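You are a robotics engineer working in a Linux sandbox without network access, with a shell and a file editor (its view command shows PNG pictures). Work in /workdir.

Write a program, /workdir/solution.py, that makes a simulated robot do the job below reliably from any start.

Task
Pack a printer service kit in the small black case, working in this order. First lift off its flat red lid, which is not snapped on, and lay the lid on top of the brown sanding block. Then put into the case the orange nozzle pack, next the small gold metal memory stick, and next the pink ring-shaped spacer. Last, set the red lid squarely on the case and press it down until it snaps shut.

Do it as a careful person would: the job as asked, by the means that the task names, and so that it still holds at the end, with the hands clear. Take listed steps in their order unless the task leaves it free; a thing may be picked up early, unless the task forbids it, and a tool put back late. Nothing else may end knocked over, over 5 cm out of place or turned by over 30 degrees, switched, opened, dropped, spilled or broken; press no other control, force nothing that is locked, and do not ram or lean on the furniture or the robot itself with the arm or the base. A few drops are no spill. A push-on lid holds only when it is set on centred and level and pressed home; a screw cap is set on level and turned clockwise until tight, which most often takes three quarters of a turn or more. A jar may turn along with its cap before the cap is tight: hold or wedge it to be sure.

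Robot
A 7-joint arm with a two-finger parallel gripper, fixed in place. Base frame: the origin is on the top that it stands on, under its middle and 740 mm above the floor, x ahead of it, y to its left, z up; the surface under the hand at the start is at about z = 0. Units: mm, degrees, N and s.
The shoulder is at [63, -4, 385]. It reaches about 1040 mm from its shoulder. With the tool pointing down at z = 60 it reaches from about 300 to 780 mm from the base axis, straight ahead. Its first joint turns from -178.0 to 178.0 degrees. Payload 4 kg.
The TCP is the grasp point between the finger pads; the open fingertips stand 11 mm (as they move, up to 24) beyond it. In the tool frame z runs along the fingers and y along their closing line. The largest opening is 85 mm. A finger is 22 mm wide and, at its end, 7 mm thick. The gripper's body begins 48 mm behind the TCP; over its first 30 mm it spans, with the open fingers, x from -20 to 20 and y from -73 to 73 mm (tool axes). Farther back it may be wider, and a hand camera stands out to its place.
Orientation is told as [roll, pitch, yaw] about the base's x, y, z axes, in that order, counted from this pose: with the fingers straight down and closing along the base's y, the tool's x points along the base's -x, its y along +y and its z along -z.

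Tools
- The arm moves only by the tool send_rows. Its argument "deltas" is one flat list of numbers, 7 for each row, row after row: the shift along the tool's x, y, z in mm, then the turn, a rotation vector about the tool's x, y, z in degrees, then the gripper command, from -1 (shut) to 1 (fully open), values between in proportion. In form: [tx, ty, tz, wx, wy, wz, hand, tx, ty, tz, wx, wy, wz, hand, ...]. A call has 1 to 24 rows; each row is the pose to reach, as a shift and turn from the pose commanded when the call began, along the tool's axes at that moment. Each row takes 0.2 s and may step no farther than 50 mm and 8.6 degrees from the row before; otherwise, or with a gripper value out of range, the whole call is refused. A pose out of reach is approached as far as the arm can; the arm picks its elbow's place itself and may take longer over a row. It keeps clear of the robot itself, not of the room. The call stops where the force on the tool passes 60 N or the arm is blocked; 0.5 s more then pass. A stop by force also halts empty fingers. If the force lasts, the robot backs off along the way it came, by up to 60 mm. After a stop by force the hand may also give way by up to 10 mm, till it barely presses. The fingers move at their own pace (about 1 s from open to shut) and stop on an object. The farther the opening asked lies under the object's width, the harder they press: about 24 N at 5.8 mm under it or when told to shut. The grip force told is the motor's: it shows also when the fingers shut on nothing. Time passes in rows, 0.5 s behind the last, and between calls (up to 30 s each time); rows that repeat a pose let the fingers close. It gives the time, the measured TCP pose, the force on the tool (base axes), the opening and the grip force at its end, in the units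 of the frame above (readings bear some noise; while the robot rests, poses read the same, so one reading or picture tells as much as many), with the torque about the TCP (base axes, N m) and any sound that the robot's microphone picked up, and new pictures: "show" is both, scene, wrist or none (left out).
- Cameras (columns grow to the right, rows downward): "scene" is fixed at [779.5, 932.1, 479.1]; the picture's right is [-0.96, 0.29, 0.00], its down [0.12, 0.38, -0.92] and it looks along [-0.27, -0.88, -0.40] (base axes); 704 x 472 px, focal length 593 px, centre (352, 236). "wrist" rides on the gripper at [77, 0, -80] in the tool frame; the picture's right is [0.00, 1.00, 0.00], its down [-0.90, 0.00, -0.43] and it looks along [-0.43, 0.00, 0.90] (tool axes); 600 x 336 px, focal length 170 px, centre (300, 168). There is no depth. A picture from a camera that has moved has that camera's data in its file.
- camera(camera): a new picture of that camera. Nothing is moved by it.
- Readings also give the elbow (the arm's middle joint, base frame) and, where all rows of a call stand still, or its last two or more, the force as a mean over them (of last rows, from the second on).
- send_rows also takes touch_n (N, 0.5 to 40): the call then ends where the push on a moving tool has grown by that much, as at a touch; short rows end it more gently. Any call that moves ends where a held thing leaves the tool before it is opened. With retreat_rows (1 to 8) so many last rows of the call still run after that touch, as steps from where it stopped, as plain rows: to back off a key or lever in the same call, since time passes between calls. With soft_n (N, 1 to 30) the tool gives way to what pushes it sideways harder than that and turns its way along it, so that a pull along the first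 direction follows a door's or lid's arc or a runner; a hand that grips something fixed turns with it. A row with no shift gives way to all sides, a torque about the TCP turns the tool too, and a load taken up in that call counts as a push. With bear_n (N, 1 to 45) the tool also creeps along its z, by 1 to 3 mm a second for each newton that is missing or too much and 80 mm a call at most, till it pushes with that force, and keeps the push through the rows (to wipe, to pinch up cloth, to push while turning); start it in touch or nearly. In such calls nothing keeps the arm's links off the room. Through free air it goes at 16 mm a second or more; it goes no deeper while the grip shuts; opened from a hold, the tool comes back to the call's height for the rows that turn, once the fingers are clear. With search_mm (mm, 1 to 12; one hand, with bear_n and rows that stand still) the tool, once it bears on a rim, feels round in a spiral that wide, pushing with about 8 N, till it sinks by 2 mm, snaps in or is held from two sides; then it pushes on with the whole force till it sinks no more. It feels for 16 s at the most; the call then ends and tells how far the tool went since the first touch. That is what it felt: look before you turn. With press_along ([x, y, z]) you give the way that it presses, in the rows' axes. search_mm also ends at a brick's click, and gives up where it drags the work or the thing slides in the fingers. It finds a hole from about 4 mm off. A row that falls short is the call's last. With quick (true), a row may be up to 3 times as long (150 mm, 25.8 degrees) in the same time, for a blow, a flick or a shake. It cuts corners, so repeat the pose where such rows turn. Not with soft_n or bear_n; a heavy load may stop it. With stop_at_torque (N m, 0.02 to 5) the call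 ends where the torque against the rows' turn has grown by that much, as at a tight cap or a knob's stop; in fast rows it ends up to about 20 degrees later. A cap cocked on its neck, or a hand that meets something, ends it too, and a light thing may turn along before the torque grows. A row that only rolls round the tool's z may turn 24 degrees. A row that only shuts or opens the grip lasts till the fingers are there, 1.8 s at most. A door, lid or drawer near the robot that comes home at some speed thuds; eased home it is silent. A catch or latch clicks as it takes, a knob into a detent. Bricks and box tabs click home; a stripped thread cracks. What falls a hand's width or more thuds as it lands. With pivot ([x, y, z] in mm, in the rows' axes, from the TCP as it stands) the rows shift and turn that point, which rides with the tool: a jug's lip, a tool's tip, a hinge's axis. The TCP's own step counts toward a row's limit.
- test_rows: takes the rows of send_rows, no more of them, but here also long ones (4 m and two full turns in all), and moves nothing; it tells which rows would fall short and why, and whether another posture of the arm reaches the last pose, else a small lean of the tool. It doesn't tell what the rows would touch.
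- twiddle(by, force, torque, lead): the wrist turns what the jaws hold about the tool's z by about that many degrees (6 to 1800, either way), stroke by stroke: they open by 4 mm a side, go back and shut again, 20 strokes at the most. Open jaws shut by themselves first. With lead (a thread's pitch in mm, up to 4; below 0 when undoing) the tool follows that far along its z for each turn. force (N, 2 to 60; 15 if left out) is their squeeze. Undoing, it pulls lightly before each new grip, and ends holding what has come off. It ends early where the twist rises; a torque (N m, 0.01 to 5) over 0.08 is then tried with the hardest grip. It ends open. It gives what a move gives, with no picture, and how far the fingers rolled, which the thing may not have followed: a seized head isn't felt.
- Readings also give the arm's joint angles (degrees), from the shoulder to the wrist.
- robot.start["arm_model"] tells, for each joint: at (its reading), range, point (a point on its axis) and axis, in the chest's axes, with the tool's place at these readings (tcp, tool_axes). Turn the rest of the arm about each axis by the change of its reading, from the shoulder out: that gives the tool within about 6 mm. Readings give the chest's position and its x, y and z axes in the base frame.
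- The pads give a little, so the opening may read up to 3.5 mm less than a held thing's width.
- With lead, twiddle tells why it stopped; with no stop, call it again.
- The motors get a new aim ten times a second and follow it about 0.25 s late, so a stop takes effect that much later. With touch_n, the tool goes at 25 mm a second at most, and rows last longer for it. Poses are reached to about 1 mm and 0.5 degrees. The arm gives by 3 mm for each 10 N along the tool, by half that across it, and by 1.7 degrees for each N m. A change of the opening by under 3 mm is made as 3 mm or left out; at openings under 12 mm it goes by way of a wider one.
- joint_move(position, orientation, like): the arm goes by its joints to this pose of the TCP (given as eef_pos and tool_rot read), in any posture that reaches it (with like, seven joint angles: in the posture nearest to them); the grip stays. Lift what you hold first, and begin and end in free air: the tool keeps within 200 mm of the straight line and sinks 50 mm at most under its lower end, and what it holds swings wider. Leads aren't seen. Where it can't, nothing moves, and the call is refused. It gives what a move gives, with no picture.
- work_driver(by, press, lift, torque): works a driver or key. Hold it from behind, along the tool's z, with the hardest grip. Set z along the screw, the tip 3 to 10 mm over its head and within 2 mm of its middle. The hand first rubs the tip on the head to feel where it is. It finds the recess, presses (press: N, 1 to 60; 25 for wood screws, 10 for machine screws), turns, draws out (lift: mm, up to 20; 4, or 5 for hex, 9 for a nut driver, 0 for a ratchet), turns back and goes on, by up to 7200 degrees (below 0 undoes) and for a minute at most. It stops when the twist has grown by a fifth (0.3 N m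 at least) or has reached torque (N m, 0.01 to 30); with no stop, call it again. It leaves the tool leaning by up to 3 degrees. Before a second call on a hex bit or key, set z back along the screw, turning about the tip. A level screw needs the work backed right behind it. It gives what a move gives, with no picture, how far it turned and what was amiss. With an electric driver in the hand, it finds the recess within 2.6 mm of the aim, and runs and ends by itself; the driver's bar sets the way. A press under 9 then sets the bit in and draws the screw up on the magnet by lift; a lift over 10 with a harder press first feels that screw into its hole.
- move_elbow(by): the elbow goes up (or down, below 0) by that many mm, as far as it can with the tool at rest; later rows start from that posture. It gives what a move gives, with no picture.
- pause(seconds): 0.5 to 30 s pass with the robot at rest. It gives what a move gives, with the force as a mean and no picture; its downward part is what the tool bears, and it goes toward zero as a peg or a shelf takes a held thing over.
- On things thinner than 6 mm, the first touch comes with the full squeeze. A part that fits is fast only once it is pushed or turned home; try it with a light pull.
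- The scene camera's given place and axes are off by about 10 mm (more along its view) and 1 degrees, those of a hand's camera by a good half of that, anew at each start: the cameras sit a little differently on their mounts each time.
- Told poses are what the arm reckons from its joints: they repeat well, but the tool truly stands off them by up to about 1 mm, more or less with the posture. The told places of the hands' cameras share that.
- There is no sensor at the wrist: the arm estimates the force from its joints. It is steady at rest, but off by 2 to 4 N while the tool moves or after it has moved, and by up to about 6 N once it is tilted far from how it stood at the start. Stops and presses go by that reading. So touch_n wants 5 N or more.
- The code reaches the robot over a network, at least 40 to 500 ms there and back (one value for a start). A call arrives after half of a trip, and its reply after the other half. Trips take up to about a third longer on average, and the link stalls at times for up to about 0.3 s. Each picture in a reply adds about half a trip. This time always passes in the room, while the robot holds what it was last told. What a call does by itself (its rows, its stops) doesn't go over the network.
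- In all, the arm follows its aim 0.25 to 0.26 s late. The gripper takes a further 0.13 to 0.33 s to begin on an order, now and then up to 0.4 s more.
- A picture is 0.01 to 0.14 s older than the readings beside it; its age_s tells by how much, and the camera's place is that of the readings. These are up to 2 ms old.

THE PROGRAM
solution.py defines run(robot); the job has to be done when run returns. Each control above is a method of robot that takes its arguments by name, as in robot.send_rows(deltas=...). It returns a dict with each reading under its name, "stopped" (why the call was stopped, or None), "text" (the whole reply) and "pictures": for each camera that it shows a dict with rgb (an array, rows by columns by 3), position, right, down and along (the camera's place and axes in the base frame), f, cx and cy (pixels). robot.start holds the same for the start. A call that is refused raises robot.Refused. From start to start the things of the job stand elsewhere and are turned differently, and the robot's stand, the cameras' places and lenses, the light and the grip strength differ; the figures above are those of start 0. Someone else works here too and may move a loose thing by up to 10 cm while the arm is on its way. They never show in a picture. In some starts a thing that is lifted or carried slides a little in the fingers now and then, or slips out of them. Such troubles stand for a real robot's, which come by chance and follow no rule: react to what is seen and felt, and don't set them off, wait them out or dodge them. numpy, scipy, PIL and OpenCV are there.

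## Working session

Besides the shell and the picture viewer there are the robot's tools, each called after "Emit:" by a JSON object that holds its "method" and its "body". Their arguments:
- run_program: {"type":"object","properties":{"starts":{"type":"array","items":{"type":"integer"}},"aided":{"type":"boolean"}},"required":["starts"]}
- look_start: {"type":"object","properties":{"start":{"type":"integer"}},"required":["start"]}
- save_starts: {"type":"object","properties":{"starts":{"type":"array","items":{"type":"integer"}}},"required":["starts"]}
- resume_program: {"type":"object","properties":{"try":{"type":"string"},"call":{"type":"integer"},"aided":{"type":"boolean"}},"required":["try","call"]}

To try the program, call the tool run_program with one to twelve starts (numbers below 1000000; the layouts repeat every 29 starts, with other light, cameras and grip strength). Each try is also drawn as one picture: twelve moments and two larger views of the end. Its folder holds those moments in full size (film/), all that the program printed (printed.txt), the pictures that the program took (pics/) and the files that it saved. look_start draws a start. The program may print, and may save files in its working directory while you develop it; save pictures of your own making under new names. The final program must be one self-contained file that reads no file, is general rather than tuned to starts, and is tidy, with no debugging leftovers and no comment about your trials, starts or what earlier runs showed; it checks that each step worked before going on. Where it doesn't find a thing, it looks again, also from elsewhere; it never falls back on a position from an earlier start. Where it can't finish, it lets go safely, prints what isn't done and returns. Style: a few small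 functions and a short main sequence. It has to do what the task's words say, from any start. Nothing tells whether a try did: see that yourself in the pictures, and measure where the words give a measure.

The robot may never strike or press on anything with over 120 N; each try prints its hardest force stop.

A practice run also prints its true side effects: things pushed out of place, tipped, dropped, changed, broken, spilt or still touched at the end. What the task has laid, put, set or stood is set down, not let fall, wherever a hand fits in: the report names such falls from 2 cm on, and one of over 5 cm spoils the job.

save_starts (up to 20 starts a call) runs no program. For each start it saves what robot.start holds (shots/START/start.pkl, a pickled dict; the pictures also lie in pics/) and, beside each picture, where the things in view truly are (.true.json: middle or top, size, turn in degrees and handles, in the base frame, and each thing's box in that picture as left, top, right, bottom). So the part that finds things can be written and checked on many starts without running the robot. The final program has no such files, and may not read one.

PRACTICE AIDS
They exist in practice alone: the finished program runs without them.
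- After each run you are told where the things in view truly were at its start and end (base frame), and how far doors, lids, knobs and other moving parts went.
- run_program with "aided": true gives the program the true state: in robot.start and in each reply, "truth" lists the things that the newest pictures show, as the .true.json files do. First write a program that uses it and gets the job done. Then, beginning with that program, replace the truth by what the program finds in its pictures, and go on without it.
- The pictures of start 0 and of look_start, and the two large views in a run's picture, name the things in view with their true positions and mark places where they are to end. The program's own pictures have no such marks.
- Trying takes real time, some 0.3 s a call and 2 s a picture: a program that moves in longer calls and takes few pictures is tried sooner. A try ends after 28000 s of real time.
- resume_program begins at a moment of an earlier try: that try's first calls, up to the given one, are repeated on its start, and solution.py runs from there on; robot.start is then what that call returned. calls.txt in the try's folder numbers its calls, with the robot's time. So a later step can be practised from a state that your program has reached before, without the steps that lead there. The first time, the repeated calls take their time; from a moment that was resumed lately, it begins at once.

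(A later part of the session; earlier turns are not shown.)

```bash
cd /workdir; sed -n 1,420p solution.py
```

```text
"""Pack the printer service kit in the black case and snap its red lid shut.

Poses are 4x4 matrices in the base frame (mm). A thing's pose is that of its middle, with x along
its length. Things are found by their colours and measured by fitting their outlines to the edges
in the hand camera's pictures.
"""
from dataclasses import dataclass
from itertools import product

import cv2
import numpy as np
from numpy.linalg import inv, norm
from scipy.optimize import least_squares
from scipy.spatial.transform import Rotation

# A thing can lie on those listed before it.
SIZE = {"case": (110, 60, 60), "block": (110, 62, 30), "lid": (112, 62, 12),
        "pack": (80, 40, 18), "stick": (50, 16, 6), "spacer": (22, 22, 20)}
WALL, FLOOR, RIM = 3, 4, 60     # of the case
IN_OR_ON_CASE = {"lid": [RIM], "pack": [FLOOR, RIM], "stick": [FLOOR], "spacer": [FLOOR]}
PACK_PITCH = 52                 # the fingers don't fit in beside the pack, so it goes in nose first

SHOULDER, UPPER_ARM, FOREARM, HAND = (60, 0, 385), 421, 314, 310
LEFTMOST = 55                   # searches begin no farther left, where the robot's post is in the elbow's way
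OPEN = 85
CLEAR = 85                      # hand and load travel above this height
TOUCH = 6                       # N

FAINT = 0.03                    # edges weaker than this are noise or shadows
SAMPLES = 60                    # points on an outline
LIKELY, SURE, CERTAIN = 0.35, 0.5, 0.75     # scores of a fit
# How far a fit may shift (mm) and turn (degrees) a thing that lies flat, lies anyhow or is held.
FLAT, FREE, HELD = np.array([(30, 30, 0, 0, 0, 30), (30, 30, 10, 10, 10, 30), (2, 2, 0.3, 0.3, 0.3, 3)])
# Where the hand searches from: swing from the bench's middle, distance from the base, roll and lean.
LOOKOUTS = [(0, 480, 0, 25), (0, 380, 0, 0), (22, 480, 70, 25), (0, 700, 0, 25), (22, 380, 45, 25),
            (15, 640, 90, 40), (-18, 480, -70, 25), (-18, 380, -45, 25), (-15, 640, -90, 40)]
# The other ways in which a thing can stand or lean once it has been dropped, as turns from lying flat.
STANCES = {"lid": [(0, 18, 0), (0, 38, 0), (32, 0, 0), (62, 0, 0), (90, 0, 0)],
           "pack": [(90, 0, 0), (0, 90, 0), (0, 25, 0), (0, 52, 0)],
           "stick": [(90, 0, 0)], "spacer": [(90, 0, 0)]}
# Tilts from which a thing settles flat when it is let go.
SETTLING = [(0, 0, 0), (45, 0, 0), (-45, 0, 0)] + [(0, side * tilt, 0) for tilt in (25, 45, 65, 75) for side in (-1, 1)]


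class Retry(Exception):
    """A step went wrong and has to be begun anew."""


class GiveUp(Exception):
    """The job can't be finished."""


# ---------------------------------------------------------------- geometry

def shift(x=0.0, y=0.0, z=0.0):
    pose = np.eye(4)
    pose[:3, 3] = x, y, z
    return pose


def turn(x=0.0, y=0.0, z=0.0):
    """The turn by a rotation vector in degrees."""
    pose = np.eye(4)
    pose[:3, :3] = cv2.Rodrigues(np.radians([x, y, z]))[0]
    return pose


def nudge(numbers):
    return shift(*numbers[:3]) @ turn(*numbers[3:])


def apply(pose, points):
    return points @ pose[:3, :3].T + pose[:3, 3]


def wrap(angle, period=360):
    return (angle + period / 2) % period - period / 2


def bearing(vector):
    return np.degrees(np.arctan2(vector[1], vector[0]))


def rotation_vector(pose):
    return Rotation.from_matrix(pose[:3, :3]).as_rotvec(degrees=True)


def tilt_to(direction):
    """The rotation vector that tilts straight down to that direction."""
    axis = np.cross((0, 0, -1), direction)
    return axis / max(norm(axis), 1e-9) * np.degrees(np.arctan2(norm(axis), -direction[2]))


def close(a, b, distance, angle):
    return norm(a[:3, 3] - b[:3, 3]) < distance and norm(rotation_vector(inv(a) @ b)) < angle


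def lowest(pose, size):
    return pose[2, 3] - np.abs(pose[2, :3]) @ size / 2


def highest(pose, size):
    return 2 * pose[2, 3] - lowest(pose, size)


def upended(pose):
    return np.abs(pose[2, :3]).argmax() != 2


def upright(name, pose):
    """The thing's pose and size with its axes renamed, so that z points up and x along the longer side."""
    up = np.abs(pose[2, :3]).argmax()
    order = [*np.delete(range(3), up), up]
    frame = pose[:, order + [3]] * (1, 1, np.sign(pose[2, up]), 1)
    frame[:3, 1] = np.cross(frame[:3, 2], frame[:3, 0])
    return frame, np.take(SIZE[name], order)


def resting(name, pose, z):
    return shift(z=z - lowest(pose, SIZE[name])) @ pose


def lying_flat(name, pose, z):
    return resting(name, shift(*pose[:3, 3]) @ turn(z=bearing(pose[:, 0])), z)


def box(x, y, z):
    """A box, as pose and size, from its spans along the axes."""
    spans = np.array([x, y, z], float)
    return shift(*spans.mean(1)), np.abs(spans[:, 1] - spans[:, 0])


def moved(pose, boxes, margin=0):
    return [(pose @ place, np.add(size, 2 * margin)) for place, size in boxes]


def solid(name, pose):
    """The thing as boxes; the case is its four walls."""
    if name != "case":
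        return [(pose, SIZE[name])]
    x, y, z = np.array(SIZE[name]) / 2
    return moved(pose, [box((side * x, side * (x - WALL)), (-y, y), (-z, z)) for side in (-1, 1)]
                 + [box((-x, x), (side * y, side * (y - WALL)), (-z, z)) for side in (-1, 1)])


def gap(boxes, others):
    """Least room between two sets of boxes, by separating axes; negative if they overlap."""
    (a, size_a), (b, size_b) = (map(np.array, zip(*group)) for group in (boxes, others))
    axes_a, axes_b = np.broadcast_arrays(a[:, None, :3, :3].swapaxes(2, 3), b[None, :, :3, :3].swapaxes(2, 3))
    crossed = np.cross(axes_a[:, :, :, None], axes_b[:, :, None]).reshape(len(a), len(b), 9, 3)
    axes = np.concatenate([axes_a, axes_b, crossed / np.maximum(norm(crossed, axis=3, keepdims=True), 1e-6)], 2)
    between = np.abs(np.einsum("abki,abi->abk", axes, a[:, None, :3, 3] - b[None, :, :3, 3]))
    half_a = np.einsum("abkj,aj->abk", np.abs(axes @ axes_a.swapaxes(2, 3)), size_a / 2)
    half_b = np.einsum("abkj,bj->abk", np.abs(axes @ axes_b.swapaxes(2, 3)), size_b / 2)
    return np.where(norm(axes, axis=3) > 0.5, between - half_a - half_b, -np.inf).max(2).min()


# ---------------------------------------------------------------- the arm

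def pointing_down(heading=0.0, lean=0.0):
    """Tool turn with the camera on the side of heading and the fingertips leaning that way."""
    return turn(z=heading) @ turn(y=-lean) @ turn(x=180)


def fingertip(opening):
    """How far the fingertips stand beyond the TCP; they swing on 57.5 mm links."""
    return np.sqrt(57.5 ** 2 - (opening / 2 - 5.5) ** 2) - 33


def hand_boxes(opening):
    """The hand in the tool frame: two fingertips, two fingers, two knuckles, links, wrist and camera."""
    tip, half, links = fingertip(opening), opening / 2, 62 + opening / 7
    fingers = [box((-wide, wide), (side * half, side * (half + thick)), (tip - end, tip - start))
               for wide, thick, start, end in ((11, 7, 0, 6.5), (11, 13.5, 6.5, 39), (20, 32, 39, 66))
               for side in (-1, 1)]
    return fingers + [box((-20, 20), (-links, links), (-100, -48)),
                      box((-58, 42), (-42, 42), (-300, -72)),
                      box((40, 100), (-20, 20), (-150, -68))]


def tool_at(joints):
    a, b, c, d, e, f, g = joints
    elbow = shift(*SHOULDER) @ turn(z=a) @ turn(y=b) @ turn(z=-c) @ shift(z=UPPER_ARM)
    return elbow @ turn(y=d) @ shift(z=FOREARM) @ turn(z=-e) @ turn(y=f) @ turn(z=180 - g) @ shift(z=HAND)


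def posture(tool, like=np.zeros(7)):
    """The joint angles for a tool pose, with the elbow straight up and the wrist as near as may be to like."""
    wrist = apply(tool, np.array([0, 0, -HAND])) - SHOULDER
    bend = np.arccos(np.clip((wrist @ wrist - UPPER_ARM ** 2 - FOREARM ** 2) / (2 * UPPER_ARM * FOREARM), -1, 1))
    pitch = np.arccos(wrist[2] / norm(wrist)) - np.arctan2(FOREARM * np.sin(bend), UPPER_ARM + FOREARM * np.cos(bend))
    swing, pitch, bend = bearing(wrist), np.degrees(pitch), np.degrees(bend)
    rest = turn(y=-pitch - bend) @ turn(z=-swing) @ tool
    side = wrap(bearing(rest[:, 2]) + like[4], 180) - like[4]
    rest = turn(z=-side) @ rest
    flex = np.degrees(np.arctan2(rest[0, 2], rest[2, 2]))
    return np.array([swing, pitch, 0, bend, -side, flex, wrap(180 - bearing((turn(y=-flex) @ rest)[:, 0]))])


def strain(tool):
    """How near a tool pose takes the joints to their limits and the post; infinite if it is out of reach."""
    joints = posture(tool)
    bend, _, flex, roll = np.abs(joints[3:])
    if not 22 < bend < 142 or flex > 110 or roll > 160:
        return np.inf
    return (max(0, joints[0] - 88) / 4 + max(0, 42 - bend, bend - 136) / 7 + max(0, 12 - flex) / 12
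            + roll / 200 + max(0, roll - 115) / 15)


class Arm:
    """Moves to poses in the base frame and keeps the newest readings."""

    def __init__(self, robot):
        self.robot = robot
        self.opening = OPEN
        self.asked = OPEN       # the opening last asked for
        self.load = None        # name of the held thing and its pose in the tool frame
        self.taken_at = None
        self.dropped = set()
        self.blocked = 0        # how often the arm has run into something
        self.snapped = False
        self.note(robot.start)

    def note(self, reply):
        """Keep the readings; True if something stopped the tool."""
        closed_by = self.opening - reply["grip_width"]
        self.opening, self.joints = reply["grip_width"], np.array(reply["joint angles"])
        self.tool = shift(*reply["eef_pos"])
        self.tool[:3, :3] = Rotation.from_euler("xyz", reply["tool_rot"], degrees=True).as_matrix() * (-1, 1, -1)
        self.snapped |= "snap" in str(reply.get("heard"))
        if self.load and (self.opening < 3 or closed_by > 14 or "left the tool" in str(reply["stopped"])):
            name, self.load = self.load[0], None
            self.dropped.add(name)
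            raise Retry(f"the {name} slipped out")
        return bool(reply["stopped"])

    def move(self, goal, step=20, rows=2, **options):
        """Go in a straight line; True if something stopped the tool."""
        change = inv(self.tool) @ goal
        numbers = np.r_[change[:3, 3], rotation_vector(change)]
        rows = int(np.clip(np.ceil(max(norm(numbers[:3]) / step, norm(numbers[3:]) / 5)), rows, 24))
        deltas = [[*numbers * (k + 1) / rows, 2 * self.asked / OPEN - 1] for k in range(rows)]
        return self.note(self.robot.send_rows(deltas=np.ravel(deltas).tolist(), **options))

    def feel(self, goal):
        """Move gently; True if the tool touched something. The force reading can jump, so an early touch is tested."""
        touched = self.move(goal, step=4, touch_n=TOUCH)
        return touched and (close(self.tool, goal, 12, 10) or self.move(goal, step=4, touch_n=TOUCH))

    def grip(self, opening):
        self.asked = min(opening, OPEN)
        self.move(self.tool)

    def headroom(self, tool):
        parts = hand_boxes(self.opening) + (solid(*self.load) if self.load else [])
        return min(lowest(*part) for part in moved(tool, parts)) - CLEAR

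    def above(self, tool):
        """The pose straight over this one in which hand and load clear everything on the bench."""
        return shift(z=max(0, -self.headroom(tool))) @ tool

    def rise(self, extra=0):
        goal = shift(z=extra) @ self.above(self.tool)
        if not close(self.tool, goal, 3, 1) and self.move(goal, step=15):
            raise Retry("the hand was stopped on its way up")

    def swing(self, tool, joints, halvings=4):
        """Go by the joints, so that the elbow stays up.

        A way is halved if it is long or sags, or if it flips the wrist or swings wide with a load.
        """
        way = np.linspace(self.joints, joints, 9)
        halfway, turns = self.above(tool_at(way[4])), np.abs(joints - self.joints)
        awkward = turns[:6].max() > 60 or min(self.headroom(tool_at(j)) for j in way) < -7
        if self.load:
            inward = (((self.tool + tool) / 2 - halfway) @ self.load[1])[:2, 3]
            awkward |= joints[5] * self.joints[5] < 0 and turns.max() > 32
            if strain(shift(*inward) @ halfway) < np.inf:
                halfway, awkward = shift(*inward) @ halfway, awkward or norm(inward) > 30
        if halvings and awkward:
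            self.swing(halfway, posture(halfway, way[4]), halvings - 1)
            return self.swing(tool, joints, halvings - 1)
        angles = Rotation.from_matrix(tool[:3, :3] * (-1, 1, -1)).as_euler("xyz", degrees=True)
        try:
            stopped = self.note(self.robot.joint_move(position=tool[:3, 3].tolist(), orientation=angles.tolist(),
                                                      like=joints.tolist()))
        except self.robot.Refused:
            stopped = self.move(tool)
        if stopped:
            self.blocked += 1
            self.rise(50)
            raise (Retry if self.blocked < 3 else GiveUp)("the hand was stopped on its way")

    def travel(self, goal):
        """Go over the things on the bench to the pose above goal."""
        self.rise()
        self.swing(self.above(goal), posture(self.above(goal)))


# ---------------------------------------------------------------- seeing

def rounded(size, corner, edge):
    """Points that span a box with rounded corners and edges."""
    angles = np.radians(np.arange(7.5, 360, 15))
    ring = np.c_[np.cos(angles), np.sin(angles)]
    core = np.sign(ring) * (np.array(size[:2]) / 2 - corner)
    return np.vstack([np.c_[core + (corner - edge + edge * np.cos(a)) * ring,
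                            np.full(len(ring), side * (size[2] / 2 - edge + edge * np.sin(a)))]
                      for side in (-1, 1) for a in np.radians([0, 30, 60, 90])])


def top_points(points):
    """Points spread over the top face of a shape."""
    low, high = points.min(0), points.max(0)
    return np.array([(low + high) / 2 + (high - low) * (share * np.cos(a), share * np.sin(a), 0.5)
                     for share in (0.28, 0.4) for a in np.radians(range(0, 360, 24))])


def disc(radius, x, z):
    return rounded((2 * radius, 2 * radius, 0), radius, 0) + (x, 0, z)


# Each thing as the convex parts whose outlines show, the coloured body first. Holes count twice.
PARTS = {"case": [rounded(SIZE["case"], 4, 2)],
         "block": [rounded(SIZE["block"], 4, 4)],
         "lid": [rounded(SIZE["lid"], 3.5, 3.5)],
         "pack": [rounded(SIZE["pack"], 1, 0.8)],
         "stick": [np.minimum(rounded((50, 16, 0), 8, 0) + (0, 0, 3), 13), rounded((12, 12, 0), 0.5, 0) + (19, 0, 2),
                   disc(3.6, -17, 3), disc(3.6, -17, 3)],
         "spacer": [rounded(SIZE["spacer"], 11, 1), disc(3.2, 0, 10), disc(3.2, 0, 10)]}
TOP = {name: top_points(parts[0]) for name, parts in PARTS.items()}
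STICK_ON_EDGE = [np.minimum(rounded((50, 16, 5), 8, 0.5), 13), rounded((12, 12, 4.5), 0.5, 0.5) + (19, 0, 0)]


def parts_of(name, pose):
    return STICK_ON_EDGE if name == "stick" and upended(pose) else PARTS[name]


def unscreened(eye, points, boxes):
    """Which of the points can be seen from eye past the boxes."""
    seen = np.ones(len(points), bool)
    for pose, size in boxes:
        start = apply(inv(pose), eye)
        reach = (np.outer((-0.5, 0.5), size)[:, None] - start) / (apply(inv(pose), points) - start + 1e-9)
        seen &= np.maximum(reach.min(0).max(1), 0) > np.minimum(reach.max(0).min(1), 0.98)
    return seen


def sample(image, pixels):
    grid = pixels.reshape(-1, pixels.shape[-2], 2).astype(np.float32)
    return cv2.remap(image, grid, None, cv2.INTER_LINEAR).reshape(pixels.shape[:-1] + image.shape[2:])


def edge_map(rgb):
    """Squared colour gradient with its angle doubled, so that both polarities count alike."""
    channels = cv2.GaussianBlur(rgb, (0, 0), 0.7) @ np.float32([[0.6, 0.7, -1.5], [0.6, 0, 3], [0.6, -0.7, -1.5]])
    gradient = (cv2.Scharr(channels, -1, 1, 0) + 1j * cv2.Scharr(channels, -1, 0, 1)) / 32
    squared = (gradient ** 2).sum(2) / (cv2.GaussianBlur(rgb, (0, 0), 8).mean(2) + 40) ** 2
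    return np.dstack([squared.real, squared.imag]).astype(np.float32)


def colour_masks(rgb, smooth):
    """Where each thing's colours show. They are taken relative to the table's, which undoes the colour cast."""
    log = np.log(cv2.GaussianBlur(rgb, (0, 0), 0.8) + 8)
    tint = np.array([log[..., 0] - log[..., 1], log[..., 2] - log[..., 1], log.max(2)])
    tan = smooth & (abs(tint[0] - 0.22) < 0.17) & (abs(tint[1] + 0.18) < 0.18) & (tint[2] > 4.3)
    red, blue, light = tint - np.reshape(np.median(tint[:, tan], 1) if tan.any() else (0.16, -0.16, 5.1), (3, 1, 1))
    glare = (light > 0.12) & ((abs(red + 0.15) < 0.1) & (red + blue < 0.03) | (rgb.min(2) > 235))
    orange = (red > 0.15) & (blue < 0.1 - 0.6 * red) & (light > -1)
    green = (abs(red + 0.17) < 0.1) & (blue < -0.15)
    return {"lid": (red > 0.35) & (blue < 0.12) & (blue > 0.1 - 0.45 * red),
            "case": light < -1.1,
            "block": (abs(red - 0.12) < 0.08) & (abs(blue + 0.27) < 0.11) & ~smooth,
            "pack": orange | green | glare,
            "stick": (abs(red + 0.07) < 0.13) & (abs(red + blue + 0.17) < 0.11) & (light > -0.9) | glare,
            "spacer": (red > 0.2) & (blue > 0.12),
            "bare": smooth & (abs(red + blue) < 0.1) & (abs(red) < 0.15) & (light > -1.3)}


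class View:
    """A picture with its camera's pose; the parts that show the hand are blanked out."""

    def __init__(self, picture, mount, hand):
        axes = np.array([picture["right"], picture["down"], picture["along"]]).T
        self.camera = shift(*picture["position"]) @ turn(*Rotation.from_matrix(axes).as_rotvec(degrees=True)) @ mount
        self.f, self.centre = picture["f"], np.array([picture["cx"], picture["cy"]]) - 0.5
        rgb = picture["rgb"].astype(np.float32)
        grid = np.dstack(np.meshgrid(np.arange(0.5, rgb.shape[1], 2), np.arange(0.5, rgb.shape[0], 2)))
        far = self.camera[:3, 3] + 10 * self.rays(grid.reshape(-1, 2))
        clear = unscreened(self.camera[:3, 3], far, hand).reshape(grid.shape[:2]).astype(np.float32)
        self.clear = cv2.erode(cv2.resize(clear, rgb.shape[1::-1]), np.ones((5, 5)), borderValue=0)
        self.edges = edge_map(rgb) * self.clear[..., None]
        smooth = cv2.blur(norm(self.edges, axis=2), (5, 5)) < FAINT ** 2
        self.masks = {name: mask * self.clear for name, mask in colour_masks(rgb, smooth).items()}

    def rays(self, pixels):
        return np.c_[pixels - self.centre, np.full(len(pixels), self.f)] @ self.camera[:3, :3].T

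    def at_height(self, pixels, z):
        rays = self.rays(pixels)
        return self.camera[:3, 3] + rays * (z - self.camera[2, 3]) / np.minimum(rays[:, 2:], -1)

    def project(self, points, mount=np.eye(4)):
        local = apply(inv(self.camera @ mount), points)
        return self.centre + self.f * local[..., :2] / np.maximum(local[..., 2:], 1)

    def sees(self, points, screens):
        return (sample(self.clear, self.project(points)) > 0.9) & unscreened(self.camera[:3, 3], points, screens)

    def outline(self, parts, pose, count):
        """Points that lie on the outlines of the parts, and the outward normals there in the picture."""
        loops = [points[cv2.convexHull(self.project(apply(pose, points)).astype(np.float32), returnPoints=False)[:, 0]]
                 for points in parts]
        starts, ends = np.vstack(loops), np.vstack([np.roll(loop, -1, 0) for loop in loops])
        sides = self.project(apply(pose, ends)) - self.project(apply(pose, starts))
        lengths = norm(sides, axis=1)
        marks = (np.arange(count) + 0.5) / count * lengths.sum()
        k = np.searchsorted(lengths.cumsum(), marks)
        back = ((lengths.cumsum()[k] - marks) / lengths[k])[:, None]
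        return ends[k] * (1 - back) + starts[k] * back, sides[k, ::-1] * (1, -1) / lengths[k, None]
```

Emit:
{"method": "run_program", "body": {"starts": [244,245,246,247,248,249,250,251,252,253,254,255]}}

```text
start 244: the program ran to its end; ended at 295 s after 147 calls; force stops 0; side effects: none; picture: runs/047_start244/film.png
truly, at the start (base frame, mm): fuse case lid middle [449.0, 253.0, 67.0], turned 180.0 degrees; sanding block middle [295.0, -31.0, 15.0], turned -91.0 degrees; nozzle pack middle [749.0, 399.0, 9.0], turned -2.0 degrees; fuse case middle [450.0, 253.0, 30.0], turned 180.0 degrees; metal memory stick middle [145.0, 336.0, 3.0], turned -83.0 degrees; pink printed spacer middle [347.0, 300.0, 10.0], turned 32.0 degrees; pink printed cube middle [588.0, -88.0, 13.0], turned 116.0 degrees; grey printed bracket middle [490.0, -152.0, 18.0], turned -32.0 degrees; blue printed gear middle [585.0, -150.0, 10.0], turned 79.0 degrees; steel tweezers middle [434.0, -80.0, 4.0], turned 166.0 degrees; tweezer leaf middle [437.0, -86.0, 4.0], turned to -0.0 degrees (shut 0.0, open 4.0); cross screwdriver middle [480.0, -220.0, 15.0], turned -178.0 degrees; blue printed hook middle [651.0, -123.0, 8.0], turned -106.0 degrees; green printed cube middle [710.0, -65.0, 13.0], turned -143.0 degrees; white printed spacer middle [698.0, -166.0, 10.0], turned 42.0 degrees; hex key middle [670.0, -215.0, 3.0], turned -175.0 degrees
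truly, at the end (base frame, mm): fuse case lid middle [450.0, 253.0, 66.0], turned 179.0 degrees; sanding block middle [295.0, -31.0, 15.0], turned -91.0 degrees; fuse case middle [450.0, 253.0, 30.0], turned 180.0 degrees; sponge middle [250.0, 100.0, 16.0]; steel tweezers middle [434.0, -80.0, 4.0], turned 166.0 degrees; tweezer leaf middle [437.0, -86.0, 4.0], turned to -0.0 degrees (shut 0.0, open 4.0); stuck first layer middle [750.0, 90.0, 9.0], turned 180.0 degrees; spare build plate middle [750.0, 90.0, 3.0], turned 180.0 degrees; pink printed cube middle [588.0, -88.0, 13.0], turned 116.0 degrees; grey printed bracket middle [490.0, -152.0, 18.0], turned -32.0 degrees; ruler middle [750.0, -15.0, 2.0], turned 180.0 degrees; green printed cube middle [710.0, -65.0, 13.0], turned -143.0 degrees
truly, parts that move: tweezer leaf turns from 0 (shut) to 4 (open) degrees: -0 at the start, -0 to -0 on the way, -0 at the end

start 245: the program ran to its end; ended at 343 s after 188 calls; force stops 0; side effects: none; picture: runs/047_start245/film.png
truly, at the start (base frame, mm): fuse case lid middle [397.0, 232.0, 67.0], turned -61.0 degrees; sanding block middle [432.0, 93.0, 15.0], turned -139.0 degrees; nozzle pack middle [731.0, 426.0, 9.0], turned 152.0 degrees; fuse case middle [397.0, 232.0, 30.0], turned -61.0 degrees; metal memory stick middle [252.0, 234.0, 3.0], turned -23.0 degrees; pink printed spacer middle [573.0, 331.0, 10.0], turned -131.0 degrees; steel tweezers middle [434.0, -30.0, 4.0], turned 166.0 degrees; tweezer leaf middle [437.0, -36.0, 4.0], turned to -0.0 degrees (shut 0.0, open 4.0); sponge middle [250.0, 150.0, 16.0]; pink printed cube middle [588.0, -38.0, 13.0], turned 116.0 degrees; grey printed bracket middle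 [490.0, -102.0, 18.0], turned -32.0 degrees; blue printed gear middle [585.0, -100.0, 10.0], turned 79.0 degrees; blue printed hook middle [651.0, -73.0, 8.0], turned -106.0 degrees; green printed cube middle [710.0, -15.0, 13.0], turned -143.0 degrees; stuck first layer middle [750.0, 140.0, 9.0], turned 180.0 degrees; spare build plate middle [750.0, 140.0, 3.0], turned 180.0 degrees
truly, at the end (base frame, mm): fuse case lid middle [398.0, 232.0, 67.0], turned -62.0 degrees; sanding block middle [432.0, 93.0, 15.0], turned -139.0 degrees; fuse case middle [398.0, 232.0, 30.0], turned -61.0 degrees; sponge middle [226.0, 135.0, 16.0]; tweezer leaf middle [437.0, -36.0, 4.0], turned to -0.0 degrees (shut 0.0, open 4.0); steel tweezers middle [434.0, -30.0, 4.0], turned 166.0 degrees; pink printed cube middle [588.0, -38.0, 13.0], turned 116.0 degrees; grey printed bracket middle [490.0, -102.0, 18.0], turned -32.0 degrees; stuck first layer middle [750.0, 140.0, 9.0], turned 180.0 degrees; wire brush middle [300.0, -118.0, 20.0], turned -179.0 degrees; spare build plate middle [750.0, 140.0, 3.0], turned 180.0 degrees; blue printed gear middle [585.0, -100.0, 10.0], turned 79.0 degrees; green printed cube middle [710.0, -15.0, 13.0], turned -143.0 degrees; blue printed hook middle [651.0, -73.0, 8.0], turned -106.0 degrees; ruler middle [750.0, 35.0, 2.0], turned 180.0 degrees; cross screwdriver middle [480.0, -170.0, 15.0], turned -178.0 degrees
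truly, parts that move: tweezer leaf turns from 0 (shut) to 4 (open) degrees: -0 at the start, -0 to -0 on the way, -0 at the end
Trying again: the pack slipped out.
Trying again: the lid slipped out.
Trying again: the lid had to be moved first.

start 246: the program ran to its end; ended at 305 s after 144 calls; force stops 0; side effects: none; picture: runs/047_start246/film.png
truly, at the start (base frame, mm): fuse case lid middle [378.0, 184.0, 67.0], turned 159.0 degrees; sanding block middle [547.0, 140.0, 15.0], turned -89.0 degrees; nozzle pack middle [566.0, 395.0, 9.0], turned 103.0 degrees; fuse case middle [379.0, 184.0, 30.0], turned 159.0 degrees; metal memory stick middle [132.0, 309.0, 3.0], turned 81.0 degrees; pink printed spacer middle [424.0, 399.0, 10.0], turned -171.0 degrees; sponge middle [250.0, 200.0, 16.0]
truly, at the end (base frame, mm): fuse case lid middle [377.0, 183.0, 67.0], turned 159.0 degrees; sanding block middle [547.0, 140.0, 15.0], turned -89.0 degrees; fuse case middle [377.0, 183.0, 30.0], turned 159.0 degrees; sponge middle [250.0, 200.0, 16.0]; tweezer leaf middle [437.0, 14.0, 4.0], turned to -0.0 degrees (shut 0.0, open 4.0); steel tweezers middle [434.0, 20.0, 4.0], turned 166.0 degrees; grey printed bracket middle [490.0, -52.0, 18.0], turned -32.0 degrees; wire brush middle [300.0, -68.0, 20.0], turned -179.0 degrees; pink printed cube middle [588.0, 12.0, 13.0], turned 116.0 degrees; blue printed gear middle [585.0, -50.0, 10.0], turned 79.0 degrees; cross screwdriver middle [480.0, -120.0, 15.0], turned -178.0 degrees; blue printed hook middle [651.0, -23.0, 8.0], turned -106.0 degrees; pliers middle [259.0, -162.0, 8.0], turned 180.0 degrees; green printed cube middle [710.0, 35.0, 13.0], turned -143.0 degrees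; microfibre cloth middle [23.0, 105.0, 3.0], its own corners [[174.0, 272.0, 3.0], [-142.0, 255.0, 4.0], [-128.0, -61.0, 3.0], [190.0, -46.0, 5.0]], 100% lying open; stuck first layer middle [750.0, 190.0, 9.0], turned 180.0 degrees
truly, parts that move: tweezer leaf turns from 0 (shut) to 4 (open) degrees: -0 at the start, -0 to -0 on the way, -0 at the end

start 247: the program ran to its end; ended at 319 s after 164 calls; force stops 0; side effects: none; picture: runs/047_start247/film.png
truly, at the start (base frame, mm): fuse case lid middle [449.0, 281.0, 67.0], turned 180.0 degrees; sanding block middle [528.0, 112.0, 15.0], turned -10.0 degrees; nozzle pack middle [447.0, 370.0, 9.0], turned -131.0 degrees; fuse case middle [450.0, 281.0, 30.0], turned 180.0 degrees; metal memory stick middle [345.0, 182.0, 3.0], turned -56.0 degrees; pink printed spacer middle [237.0, 388.0, 10.0], turned -34.0 degrees; pink printed cube middle [588.0, -38.0, 13.0], turned 116.0 degrees; blue printed gear middle [585.0, -100.0, 10.0], turned 79.0 degrees; grey printed bracket middle [490.0, -102.0, 18.0], turned -32.0 degrees; cross screwdriver middle [480.0, -170.0, 15.0], turned -178.0 degrees; steel tweezers middle [434.0, -30.0, 4.0], turned 166.0 degrees; blue printed hook middle [651.0, -73.0, 8.0], turned -106.0 degrees; tweezer leaf middle [437.0, -36.0, 4.0], turned to -0.0 degrees (shut 0.0, open 4.0); white printed spacer middle [698.0, -116.0, 10.0], turned 42.0 degrees; hex key middle [670.0, -165.0, 3.0], turned -175.0 degrees; green printed cube middle [710.0, -15.0, 13.0], turned -143.0 degrees
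truly, at the end (base frame, mm): fuse case lid middle [449.0, 281.0, 66.0], turned 180.0 degrees; sanding block middle [528.0, 112.0, 15.0], turned -10.0 degrees; fuse case middle [449.0, 281.0, 30.0], turned 180.0 degrees; sponge middle [250.0, 150.0, 16.0]; steel tweezers middle [434.0, -30.0, 4.0], turned 166.0 degrees; tweezer leaf middle [437.0, -36.0, 4.0], turned to -0.0 degrees (shut 0.0, open 4.0); stuck first layer middle [750.0, 140.0, 9.0], turned 180.0 degrees; spare build plate middle [750.0, 140.0, 3.0], turned 180.0 degrees; pink printed cube middle [588.0, -38.0, 13.0], turned 116.0 degrees; grey printed bracket middle [490.0, -102.0, 18.0], turned -32.0 degrees; ruler middle [750.0, 35.0, 2.0], turned 180.0 degrees; green printed cube middle [710.0, -15.0, 13.0], turned -143.0 degrees; blue printed gear middle [585.0, -100.0, 10.0], turned 79.0 degrees; blue printed hook middle [651.0, -73.0, 8.0], turned -106.0 degrees
truly, parts that move: tweezer leaf turns from 0 (shut) to 4 (open) degrees: -0 at the start, -0 to -0 on the way, -0 at the end
Trying again: the pack slipped out.

start 248: the program ran to its end; ended at 283 s after 141 calls; force stops 0; side effects: none; picture: runs/047_start248/film.png
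truly, at the start (base frame, mm): fuse case lid middle [449.0, 348.0, 67.0], turned 180.0 degrees; sanding block middle [376.0, 160.0, 15.0], turned 121.0 degrees; nozzle pack middle [576.0, 305.0, 9.0], turned 78.0 degrees; fuse case middle [450.0, 348.0, 30.0], turned 180.0 degrees; metal memory stick middle [237.0, 403.0, 3.0], turned -49.0 degrees; pink printed spacer middle [499.0, 521.0, 10.0], turned 46.0 degrees; sponge middle [250.0, 200.0, 16.0]
truly, at the end (base frame, mm): fuse case lid middle [450.0, 350.0, 67.0], turned -180.0 degrees; sanding block middle [376.0, 160.0, 15.0], turned 121.0 degrees; fuse case middle [450.0, 350.0, 30.0], turned 180.0 degrees; sponge middle [250.0, 200.0, 16.0]; steel tweezers middle [434.0, 20.0, 4.0], turned 166.0 degrees; tweezer leaf middle [437.0, 14.0, 4.0], turned to -0.0 degrees (shut 0.0, open 4.0); spare build plate middle [750.0, 190.0, 3.0], turned 180.0 degrees; pink printed cube middle [588.0, 12.0, 13.0], turned 116.0 degrees; grey printed bracket middle [490.0, -52.0, 18.0], turned -32.0 degrees; ruler middle [750.0, 85.0, 2.0], turned 180.0 degrees
truly, parts that move: tweezer leaf turns from 0 (shut) to 4 (open) degrees: -0 at the start, -0 to -0 on the way, -0 at the end

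start 249: the program ran to its end; ended at 293 s after 167 calls; force stops 0; side effects: none; picture: runs/047_start249/film.png
truly, at the start (base frame, mm): fuse case lid middle [378.0, 235.0, 67.0], turned 43.0 degrees; sanding block middle [415.0, 87.0, 15.0], turned 95.0 degrees; nozzle pack middle [517.0, 104.0, 9.0], turned -169.0 degrees; fuse case middle [378.0, 235.0, 30.0], turned 43.0 degrees; metal memory stick middle [140.0, 326.0, 3.0], turned -94.0 degrees; pink printed spacer middle [152.0, 425.0, 10.0], turned 105.0 degrees; steel tweezers middle [434.0, -30.0, 4.0], turned 166.0 degrees; tweezer leaf middle [437.0, -36.0, 4.0], turned to -0.0 degrees (shut 0.0, open 4.0); pink printed cube middle [588.0, -38.0, 13.0], turned 116.0 degrees; grey printed bracket middle [490.0, -102.0, 18.0], turned -32.0 degrees; sponge middle [250.0, 150.0, 16.0]; blue printed gear middle [585.0, -100.0, 10.0], turned 79.0 degrees
truly, at the end (base frame, mm): fuse case lid middle [378.0, 234.0, 67.0], turned 43.0 degrees; sanding block middle [415.0, 87.0, 15.0], turned 95.0 degrees; fuse case middle [378.0, 234.0, 30.0], turned 43.0 degrees; sponge middle [250.0, 150.0, 16.0]; tweezer leaf middle [437.0, -36.0, 4.0], turned to -0.0 degrees (shut 0.0, open 4.0); steel tweezers middle [434.0, -30.0, 4.0], turned 166.0 degrees; pink printed cube middle [588.0, -38.0, 13.0], turned 116.0 degrees; grey printed bracket middle [490.0, -102.0, 18.0], turned -32.0 degrees; wire brush middle [300.0, -118.0, 20.0], turned -179.0 degrees; spare build plate middle [750.0, 140.0, 3.0], turned 180.0 degrees; blue printed gear middle [585.0, -100.0, 10.0], turned 79.0 degrees; microfibre cloth middle [23.0, 55.0, 3.0], its own corners [[174.0, 222.0, 3.0],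 [-142.0, 205.0, 4.0], [-128.0, -111.0, 3.0], [190.0, -96.0, 5.0]], 100% lying open
truly, parts that move: tweezer leaf turns from 0 (shut) to 4 (open) degrees: -0 at the start, -0 to -0 on the way, -0 at the end
Trying again: the fingers missed the pack.
Trying again: the pack has moved.

start 250: the program ran to its end; ended at 267 s after 152 calls; force stops 0; side effects: none; picture: runs/047_start250/film.png
truly, at the start (base frame, mm): fuse case lid middle [500.0, 236.0, 67.0], turned 65.0 degrees; sanding block middle [381.0, 142.0, 15.0], turned 100.0 degrees; nozzle pack middle [645.0, 449.0, 9.0], turned -170.0 degrees; fuse case middle [500.0, 235.0, 30.0], turned 65.0 degrees; metal memory stick middle [482.0, 363.0, 3.0], turned 58.0 degrees; pink printed spacer middle [236.0, 243.0, 10.0], turned 23.0 degrees; masking tape middle [390.0, -380.0, 433.0], turned 180.0 degrees; insulating tape middle [280.0, -320.0, 430.0], turned 180.0 degrees; orange filament spool middle [610.0, -380.0, 453.0], turned -140.0 degrees; grey printed bracket middle [490.0, -102.0, 18.0], turned -32.0 degrees; cross screwdriver middle [480.0, -170.0, 15.0], turned -178.0 degrees; steel tweezers middle [434.0, -30.0, 4.0], turned 166.0 degrees; tweezer leaf middle [437.0, -36.0, 4.0], turned to -0.0 degrees (shut 0.0, open 4.0); blue printed gear middle [585.0, -100.0, 10.0], turned 79.0 degrees; pink printed cube middle [588.0, -38.0, 13.0], turned 116.0 degrees; blue printed hook middle [651.0, -73.0, 8.0], turned -106.0 degrees
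truly, at the end (base frame, mm): fuse case lid middle [502.0, 235.0, 67.0], turned 65.0 degrees; sanding block middle [382.0, 142.0, 15.0], turned 100.0 degrees; fuse case middle [502.0, 235.0, 30.0], turned 66.0 degrees; sponge middle [250.0, 150.0, 16.0]; stuck first layer middle [750.0, 140.0, 9.0], turned 180.0 degrees; spare build plate middle [750.0, 140.0, 3.0], turned 180.0 degrees; steel tweezers middle [434.0, -30.0, 4.0], turned 166.0 degrees; tweezer leaf middle [437.0, -36.0, 4.0], turned to -0.0 degrees (shut 0.0, open 4.0); pink printed cube middle [588.0, -38.0, 13.0], turned 116.0 degrees; ruler middle [750.0, 35.0, 2.0], turned 180.0 degrees; green printed cube middle [710.0, -15.0, 13.0], turned -143.0 degrees; grey printed bracket middle [490.0, -102.0, 18.0], turned -32.0 degrees; blue printed hook middle [651.0, -73.0, 8.0], turned -106.0 degrees; blue printed gear middle [585.0, -100.0, 10.0], turned 79.0 degrees; orange printed gear middle [765.0, -50.0, 10.0], turned 180.0 degrees; white printed spacer middle [698.0, -116.0, 10.0], turned 42.0 degrees
truly, parts that move: tweezer leaf turns from 0 (shut) to 4 (open) degrees: -0 at the start, -0 to -0 on the way, -0 at the end

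start 251: the program ran to its end; ended at 352 s after 172 calls; force stops 0; side effects: none; picture: runs/047_start251/film.png
truly, at the start (base frame, mm): fuse case lid middle [376.0, 202.0, 67.0], turned 90.0 degrees; sanding block middle [516.0, 289.0, 15.0], turned -50.0 degrees; nozzle pack middle [875.0, 335.0, 9.0], turned -173.0 degrees; fuse case middle [376.0, 201.0, 30.0], turned 90.0 degrees; metal memory stick middle [378.0, 453.0, 3.0], turned 28.0 degrees; pink printed spacer middle [437.0, 389.0, 10.0], turned -158.0 degrees; sponge middle [250.0, 200.0, 16.0]; steel tweezers middle [434.0, 20.0, 4.0], turned 166.0 degrees; tweezer leaf middle [437.0, 14.0, 4.0], turned to -0.0 degrees (shut 0.0, open 4.0)
truly, at the end (base frame, mm): fuse case lid middle [376.0, 201.0, 67.0], turned 90.0 degrees; sanding block middle [517.0, 289.0, 15.0], turned -50.0 degrees; fuse case middle [376.0, 201.0, 30.0], turned 90.0 degrees; sponge middle [250.0, 200.0, 16.0]; tweezer leaf middle [437.0, 14.0, 4.0], turned to -0.0 degrees (shut 0.0, open 4.0); steel tweezers middle [434.0, 20.0, 4.0], turned 166.0 degrees; grey printed bracket middle [490.0, -52.0, 18.0], turned -32.0 degrees; pink printed cube middle [588.0, 12.0, 13.0], turned 116.0 degrees; wire brush middle [300.0, -68.0, 20.0], turned -179.0 degrees; blue printed gear middle [585.0, -50.0, 10.0], turned 79.0 degrees; cross screwdriver middle [480.0, -120.0, 15.0], turned -178.0 degrees; blue printed hook middle [651.0, -23.0, 8.0], turned -106.0 degrees; microfibre cloth middle [23.0, 105.0, 3.0], its own corners [[174.0, 272.0, 3.0], [-142.0, 255.0, 4.0], [-128.0, -61.0, 3.0], [190.0, -46.0, 5.0]], 100% lying open; green printed cube middle [710.0, 35.0, 13.0], turned -143.0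 degrees; pliers middle [259.0, -162.0, 8.0], turned 180.0 degrees; stuck first layer middle [750.0, 190.0, 9.0], turned 180.0 degrees
truly, parts that move: tweezer leaf turns from 0 (shut) to 4 (open) degrees: -0 at the start, -0 to -0 on the way, -0 at the end
Trying again: the fingers missed the pack.
Trying again: the pack has moved.

start 252: the program ran to its end; ended at 291 s after 140 calls; force stops 0; side effects: none; picture: runs/047_start252/film.png
truly, at the start (base frame, mm): fuse case lid middle [465.0, 214.0, 67.0], turned 9.0 degrees; sanding block middle [472.0, 125.0, 15.0], turned 0.0 degrees; nozzle pack middle [443.0, 355.0, 9.0], turned -144.0 degrees; fuse case middle [465.0, 214.0, 30.0], turned 9.0 degrees; metal memory stick middle [253.0, 450.0, 3.0], turned 138.0 degrees; pink printed spacer middle [332.0, 305.0, 10.0], turned -180.0 degrees
truly, at the end (base frame, mm): fuse case lid middle [465.0, 214.0, 67.0], turned 9.0 degrees; sanding block middle [473.0, 125.0, 15.0], turned 0.0 degrees; fuse case middle [465.0, 214.0, 30.0], turned 8.0 degrees; spare build plate middle [700.0, 140.0, 3.0], turned 180.0 degrees; steel tweezers middle [384.0, -30.0, 4.0], turned 166.0 degrees; pink printed cube middle [538.0, -38.0, 13.0], turned 116.0 degrees; tweezer leaf middle [387.0, -36.0, 4.0], turned to -0.0 degrees (shut 0.0, open 4.0); sponge middle [200.0, 150.0, 16.0]; green printed cube middle [660.0, -15.0, 13.0], turned -143.0 degrees; ruler middle [700.0, 35.0, 2.0], turned 180.0 degrees; grey printed bracket middle [440.0, -102.0, 18.0], turned -32.0 degrees; blue printed hook middle [601.0, -73.0, 8.0], turned -106.0 degrees; blue printed gear middle [535.0, -100.0, 10.0], turned 79.0 degrees; white printed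 spacer middle [648.0, -116.0, 10.0], turned 42.0 degrees; cross screwdriver middle [430.0, -170.0, 15.0], turned -178.0 degrees; hex key middle [620.0, -165.0, 3.0], turned -175.0 degrees
truly, parts that move: tweezer leaf turns from 0 (shut) to 4 (open) degrees: -0 at the start, -0 to -0 on the way, -0 at the end

start 253: the program ran to its end; ended at 267 s after 147 calls; force stops 0; side effects: none; picture: runs/047_start253/film.png
truly, at the start (base frame, mm): fuse case lid middle [449.0, 361.0, 67.0], turned 180.0 degrees; sanding block middle [466.0, 179.0, 15.0], turned 112.0 degrees; nozzle pack middle [746.0, 490.0, 9.0], turned -111.0 degrees; fuse case middle [450.0, 361.0, 30.0], turned 180.0 degrees; metal memory stick middle [333.0, 313.0, 3.0], turned -159.0 degrees; pink printed spacer middle [310.0, 382.0, 10.0], turned 93.0 degrees; sponge middle [250.0, 200.0, 16.0]
truly, at the end (base frame, mm): fuse case lid middle [451.0, 362.0, 67.0], turned 180.0 degrees; sanding block middle [466.0, 179.0, 15.0], turned 112.0 degrees; fuse case middle [451.0, 362.0, 30.0], turned -180.0 degrees; sponge middle [250.0, 200.0, 16.0]; steel tweezers middle [434.0, 20.0, 4.0], turned 166.0 degrees; spare build plate middle [750.0, 190.0, 3.0], turned 180.0 degrees; tweezer leaf middle [437.0, 14.0, 4.0], turned to -0.0 degrees (shut 0.0, open 4.0); pink printed cube middle [588.0, 12.0, 13.0], turned 116.0 degrees; grey printed bracket middle [490.0, -52.0, 18.0], turned -32.0 degrees; ruler middle [750.0, 85.0, 2.0], turned 180.0 degrees
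truly, parts that move: tweezer leaf turns from 0 (shut) to 4 (open) degrees: -0 at the start, -0 to -0 on the way, -0 at the end

start 254: the program ran to its end; ended at 276 s after 158 calls; force stops 0; side effects: none; picture: runs/047_start254/film.png
truly, at the start (base frame, mm): fuse case lid middle [430.0, -313.0, 67.0], turned 155.0 degrees; sanding block middle [166.0, -221.0, 15.0], turned 116.0 degrees; nozzle pack middle [654.0, -118.0, 9.0], turned 50.0 degrees; fuse case middle [430.0, -313.0, 30.0], turned 155.0 degrees; metal memory stick middle [226.0, 208.0, 3.0], turned -7.0 degrees; pink printed spacer middle [514.0, -265.0, 10.0], turned -5.0 degrees; sponge middle [247.0, -106.0, 16.0]
truly, at the end (base frame, mm): fuse case lid middle [430.0, -313.0, 67.0], turned 155.0 degrees; sanding block middle [166.0, -221.0, 15.0], turned 116.0 degrees; fuse case middle [430.0, -313.0, 30.0], turned 155.0 degrees; pink printed cube middle [354.0, -478.0, 13.0], turned 71.0 degrees; steel tweezers middle [250.0, -363.0, 4.0], turned 121.0 degrees; tweezer leaf middle [249.0, -370.0, 4.0], turned to -0.0 degrees (shut 0.0, open 4.0); stuck first layer middle [594.0, -467.0, 9.0], turned 135.0 degrees; spare build plate middle [594.0, -467.0, 3.0], turned 135.0 degrees; green printed cube middle [456.0, -548.0, 13.0], turned 172.0 degrees; grey printed bracket middle [239.0, -454.0, 18.0], turned -77.0 degrees; blue printed gear middle [308.0, -520.0, 10.0], turned 34.0 degrees; blue printed hook middle [373.0, -547.0, 8.0], turned -151.0 degrees; ruler middle [520.0, -541.0, 2.0], turned 135.0 degrees; sponge middle [247.0, -106.0, 16.0]; white printed spacer middle [376.0, -611.0, 10.0], turned -3.0 degrees; cross screwdriver middle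 [184.0, -495.0, 15.0], turned 137.0 degrees
truly, parts that move: tweezer leaf turns from 0 (shut) to 4 (open) degrees: -0 at the start, -0 to -0 on the way, -0 at the end; sliding caliper jaw slides from 0 (shut) to 150 (open) mm: 21 at the start, 21 to 21 on the way, 21 at the end

start 255: the program ran to its end; ended at 280 s after 150 calls; force stops 0; side effects: none; picture: runs/047_start255/film.png
truly, at the start (base frame, mm): fuse case lid middle [449.0, 294.0, 67.0], turned 180.0 degrees; sanding block middle [382.0, 120.0, 15.0], turned 90.0 degrees; nozzle pack middle [823.0, 342.0, 9.0], turned -135.0 degrees; fuse case middle [450.0, 294.0, 30.0], turned 180.0 degrees; metal memory stick middle [405.0, 368.0, 3.0], turned -23.0 degrees; pink printed spacer middle [240.0, 365.0, 10.0], turned 43.0 degrees; sponge middle [250.0, 150.0, 16.0]
truly, at the end (base frame, mm): fuse case lid middle [449.0, 295.0, 67.0], turned 180.0 degrees; sanding block middle [382.0, 120.0, 15.0], turned 90.0 degrees; fuse case middle [449.0, 295.0, 30.0], turned 180.0 degrees; sponge middle [250.0, 150.0, 16.0]; steel tweezers middle [434.0, -30.0, 4.0], turned 166.0 degrees; tweezer leaf middle [437.0, -36.0, 4.0], turned to -0.0 degrees (shut 0.0, open 4.0); stuck first layer middle [750.0, 140.0, 9.0], turned 180.0 degrees; spare build plate middle [750.0, 140.0, 3.0], turned 180.0 degrees; pink printed cube middle [588.0, -38.0, 13.0], turned 116.0 degrees; grey printed bracket middle [490.0, -102.0, 18.0], turned -32.0 degrees; ruler middle [750.0, 35.0, 2.0], turned 180.0 degrees; green printed cube middle [710.0, -15.0, 13.0], turned -143.0 degrees
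truly, parts that move: tweezer leaf turns from 0 (shut) to 4 (open) degrees: -0 at the start, -0 to -0 on the way, -0 at the end
```

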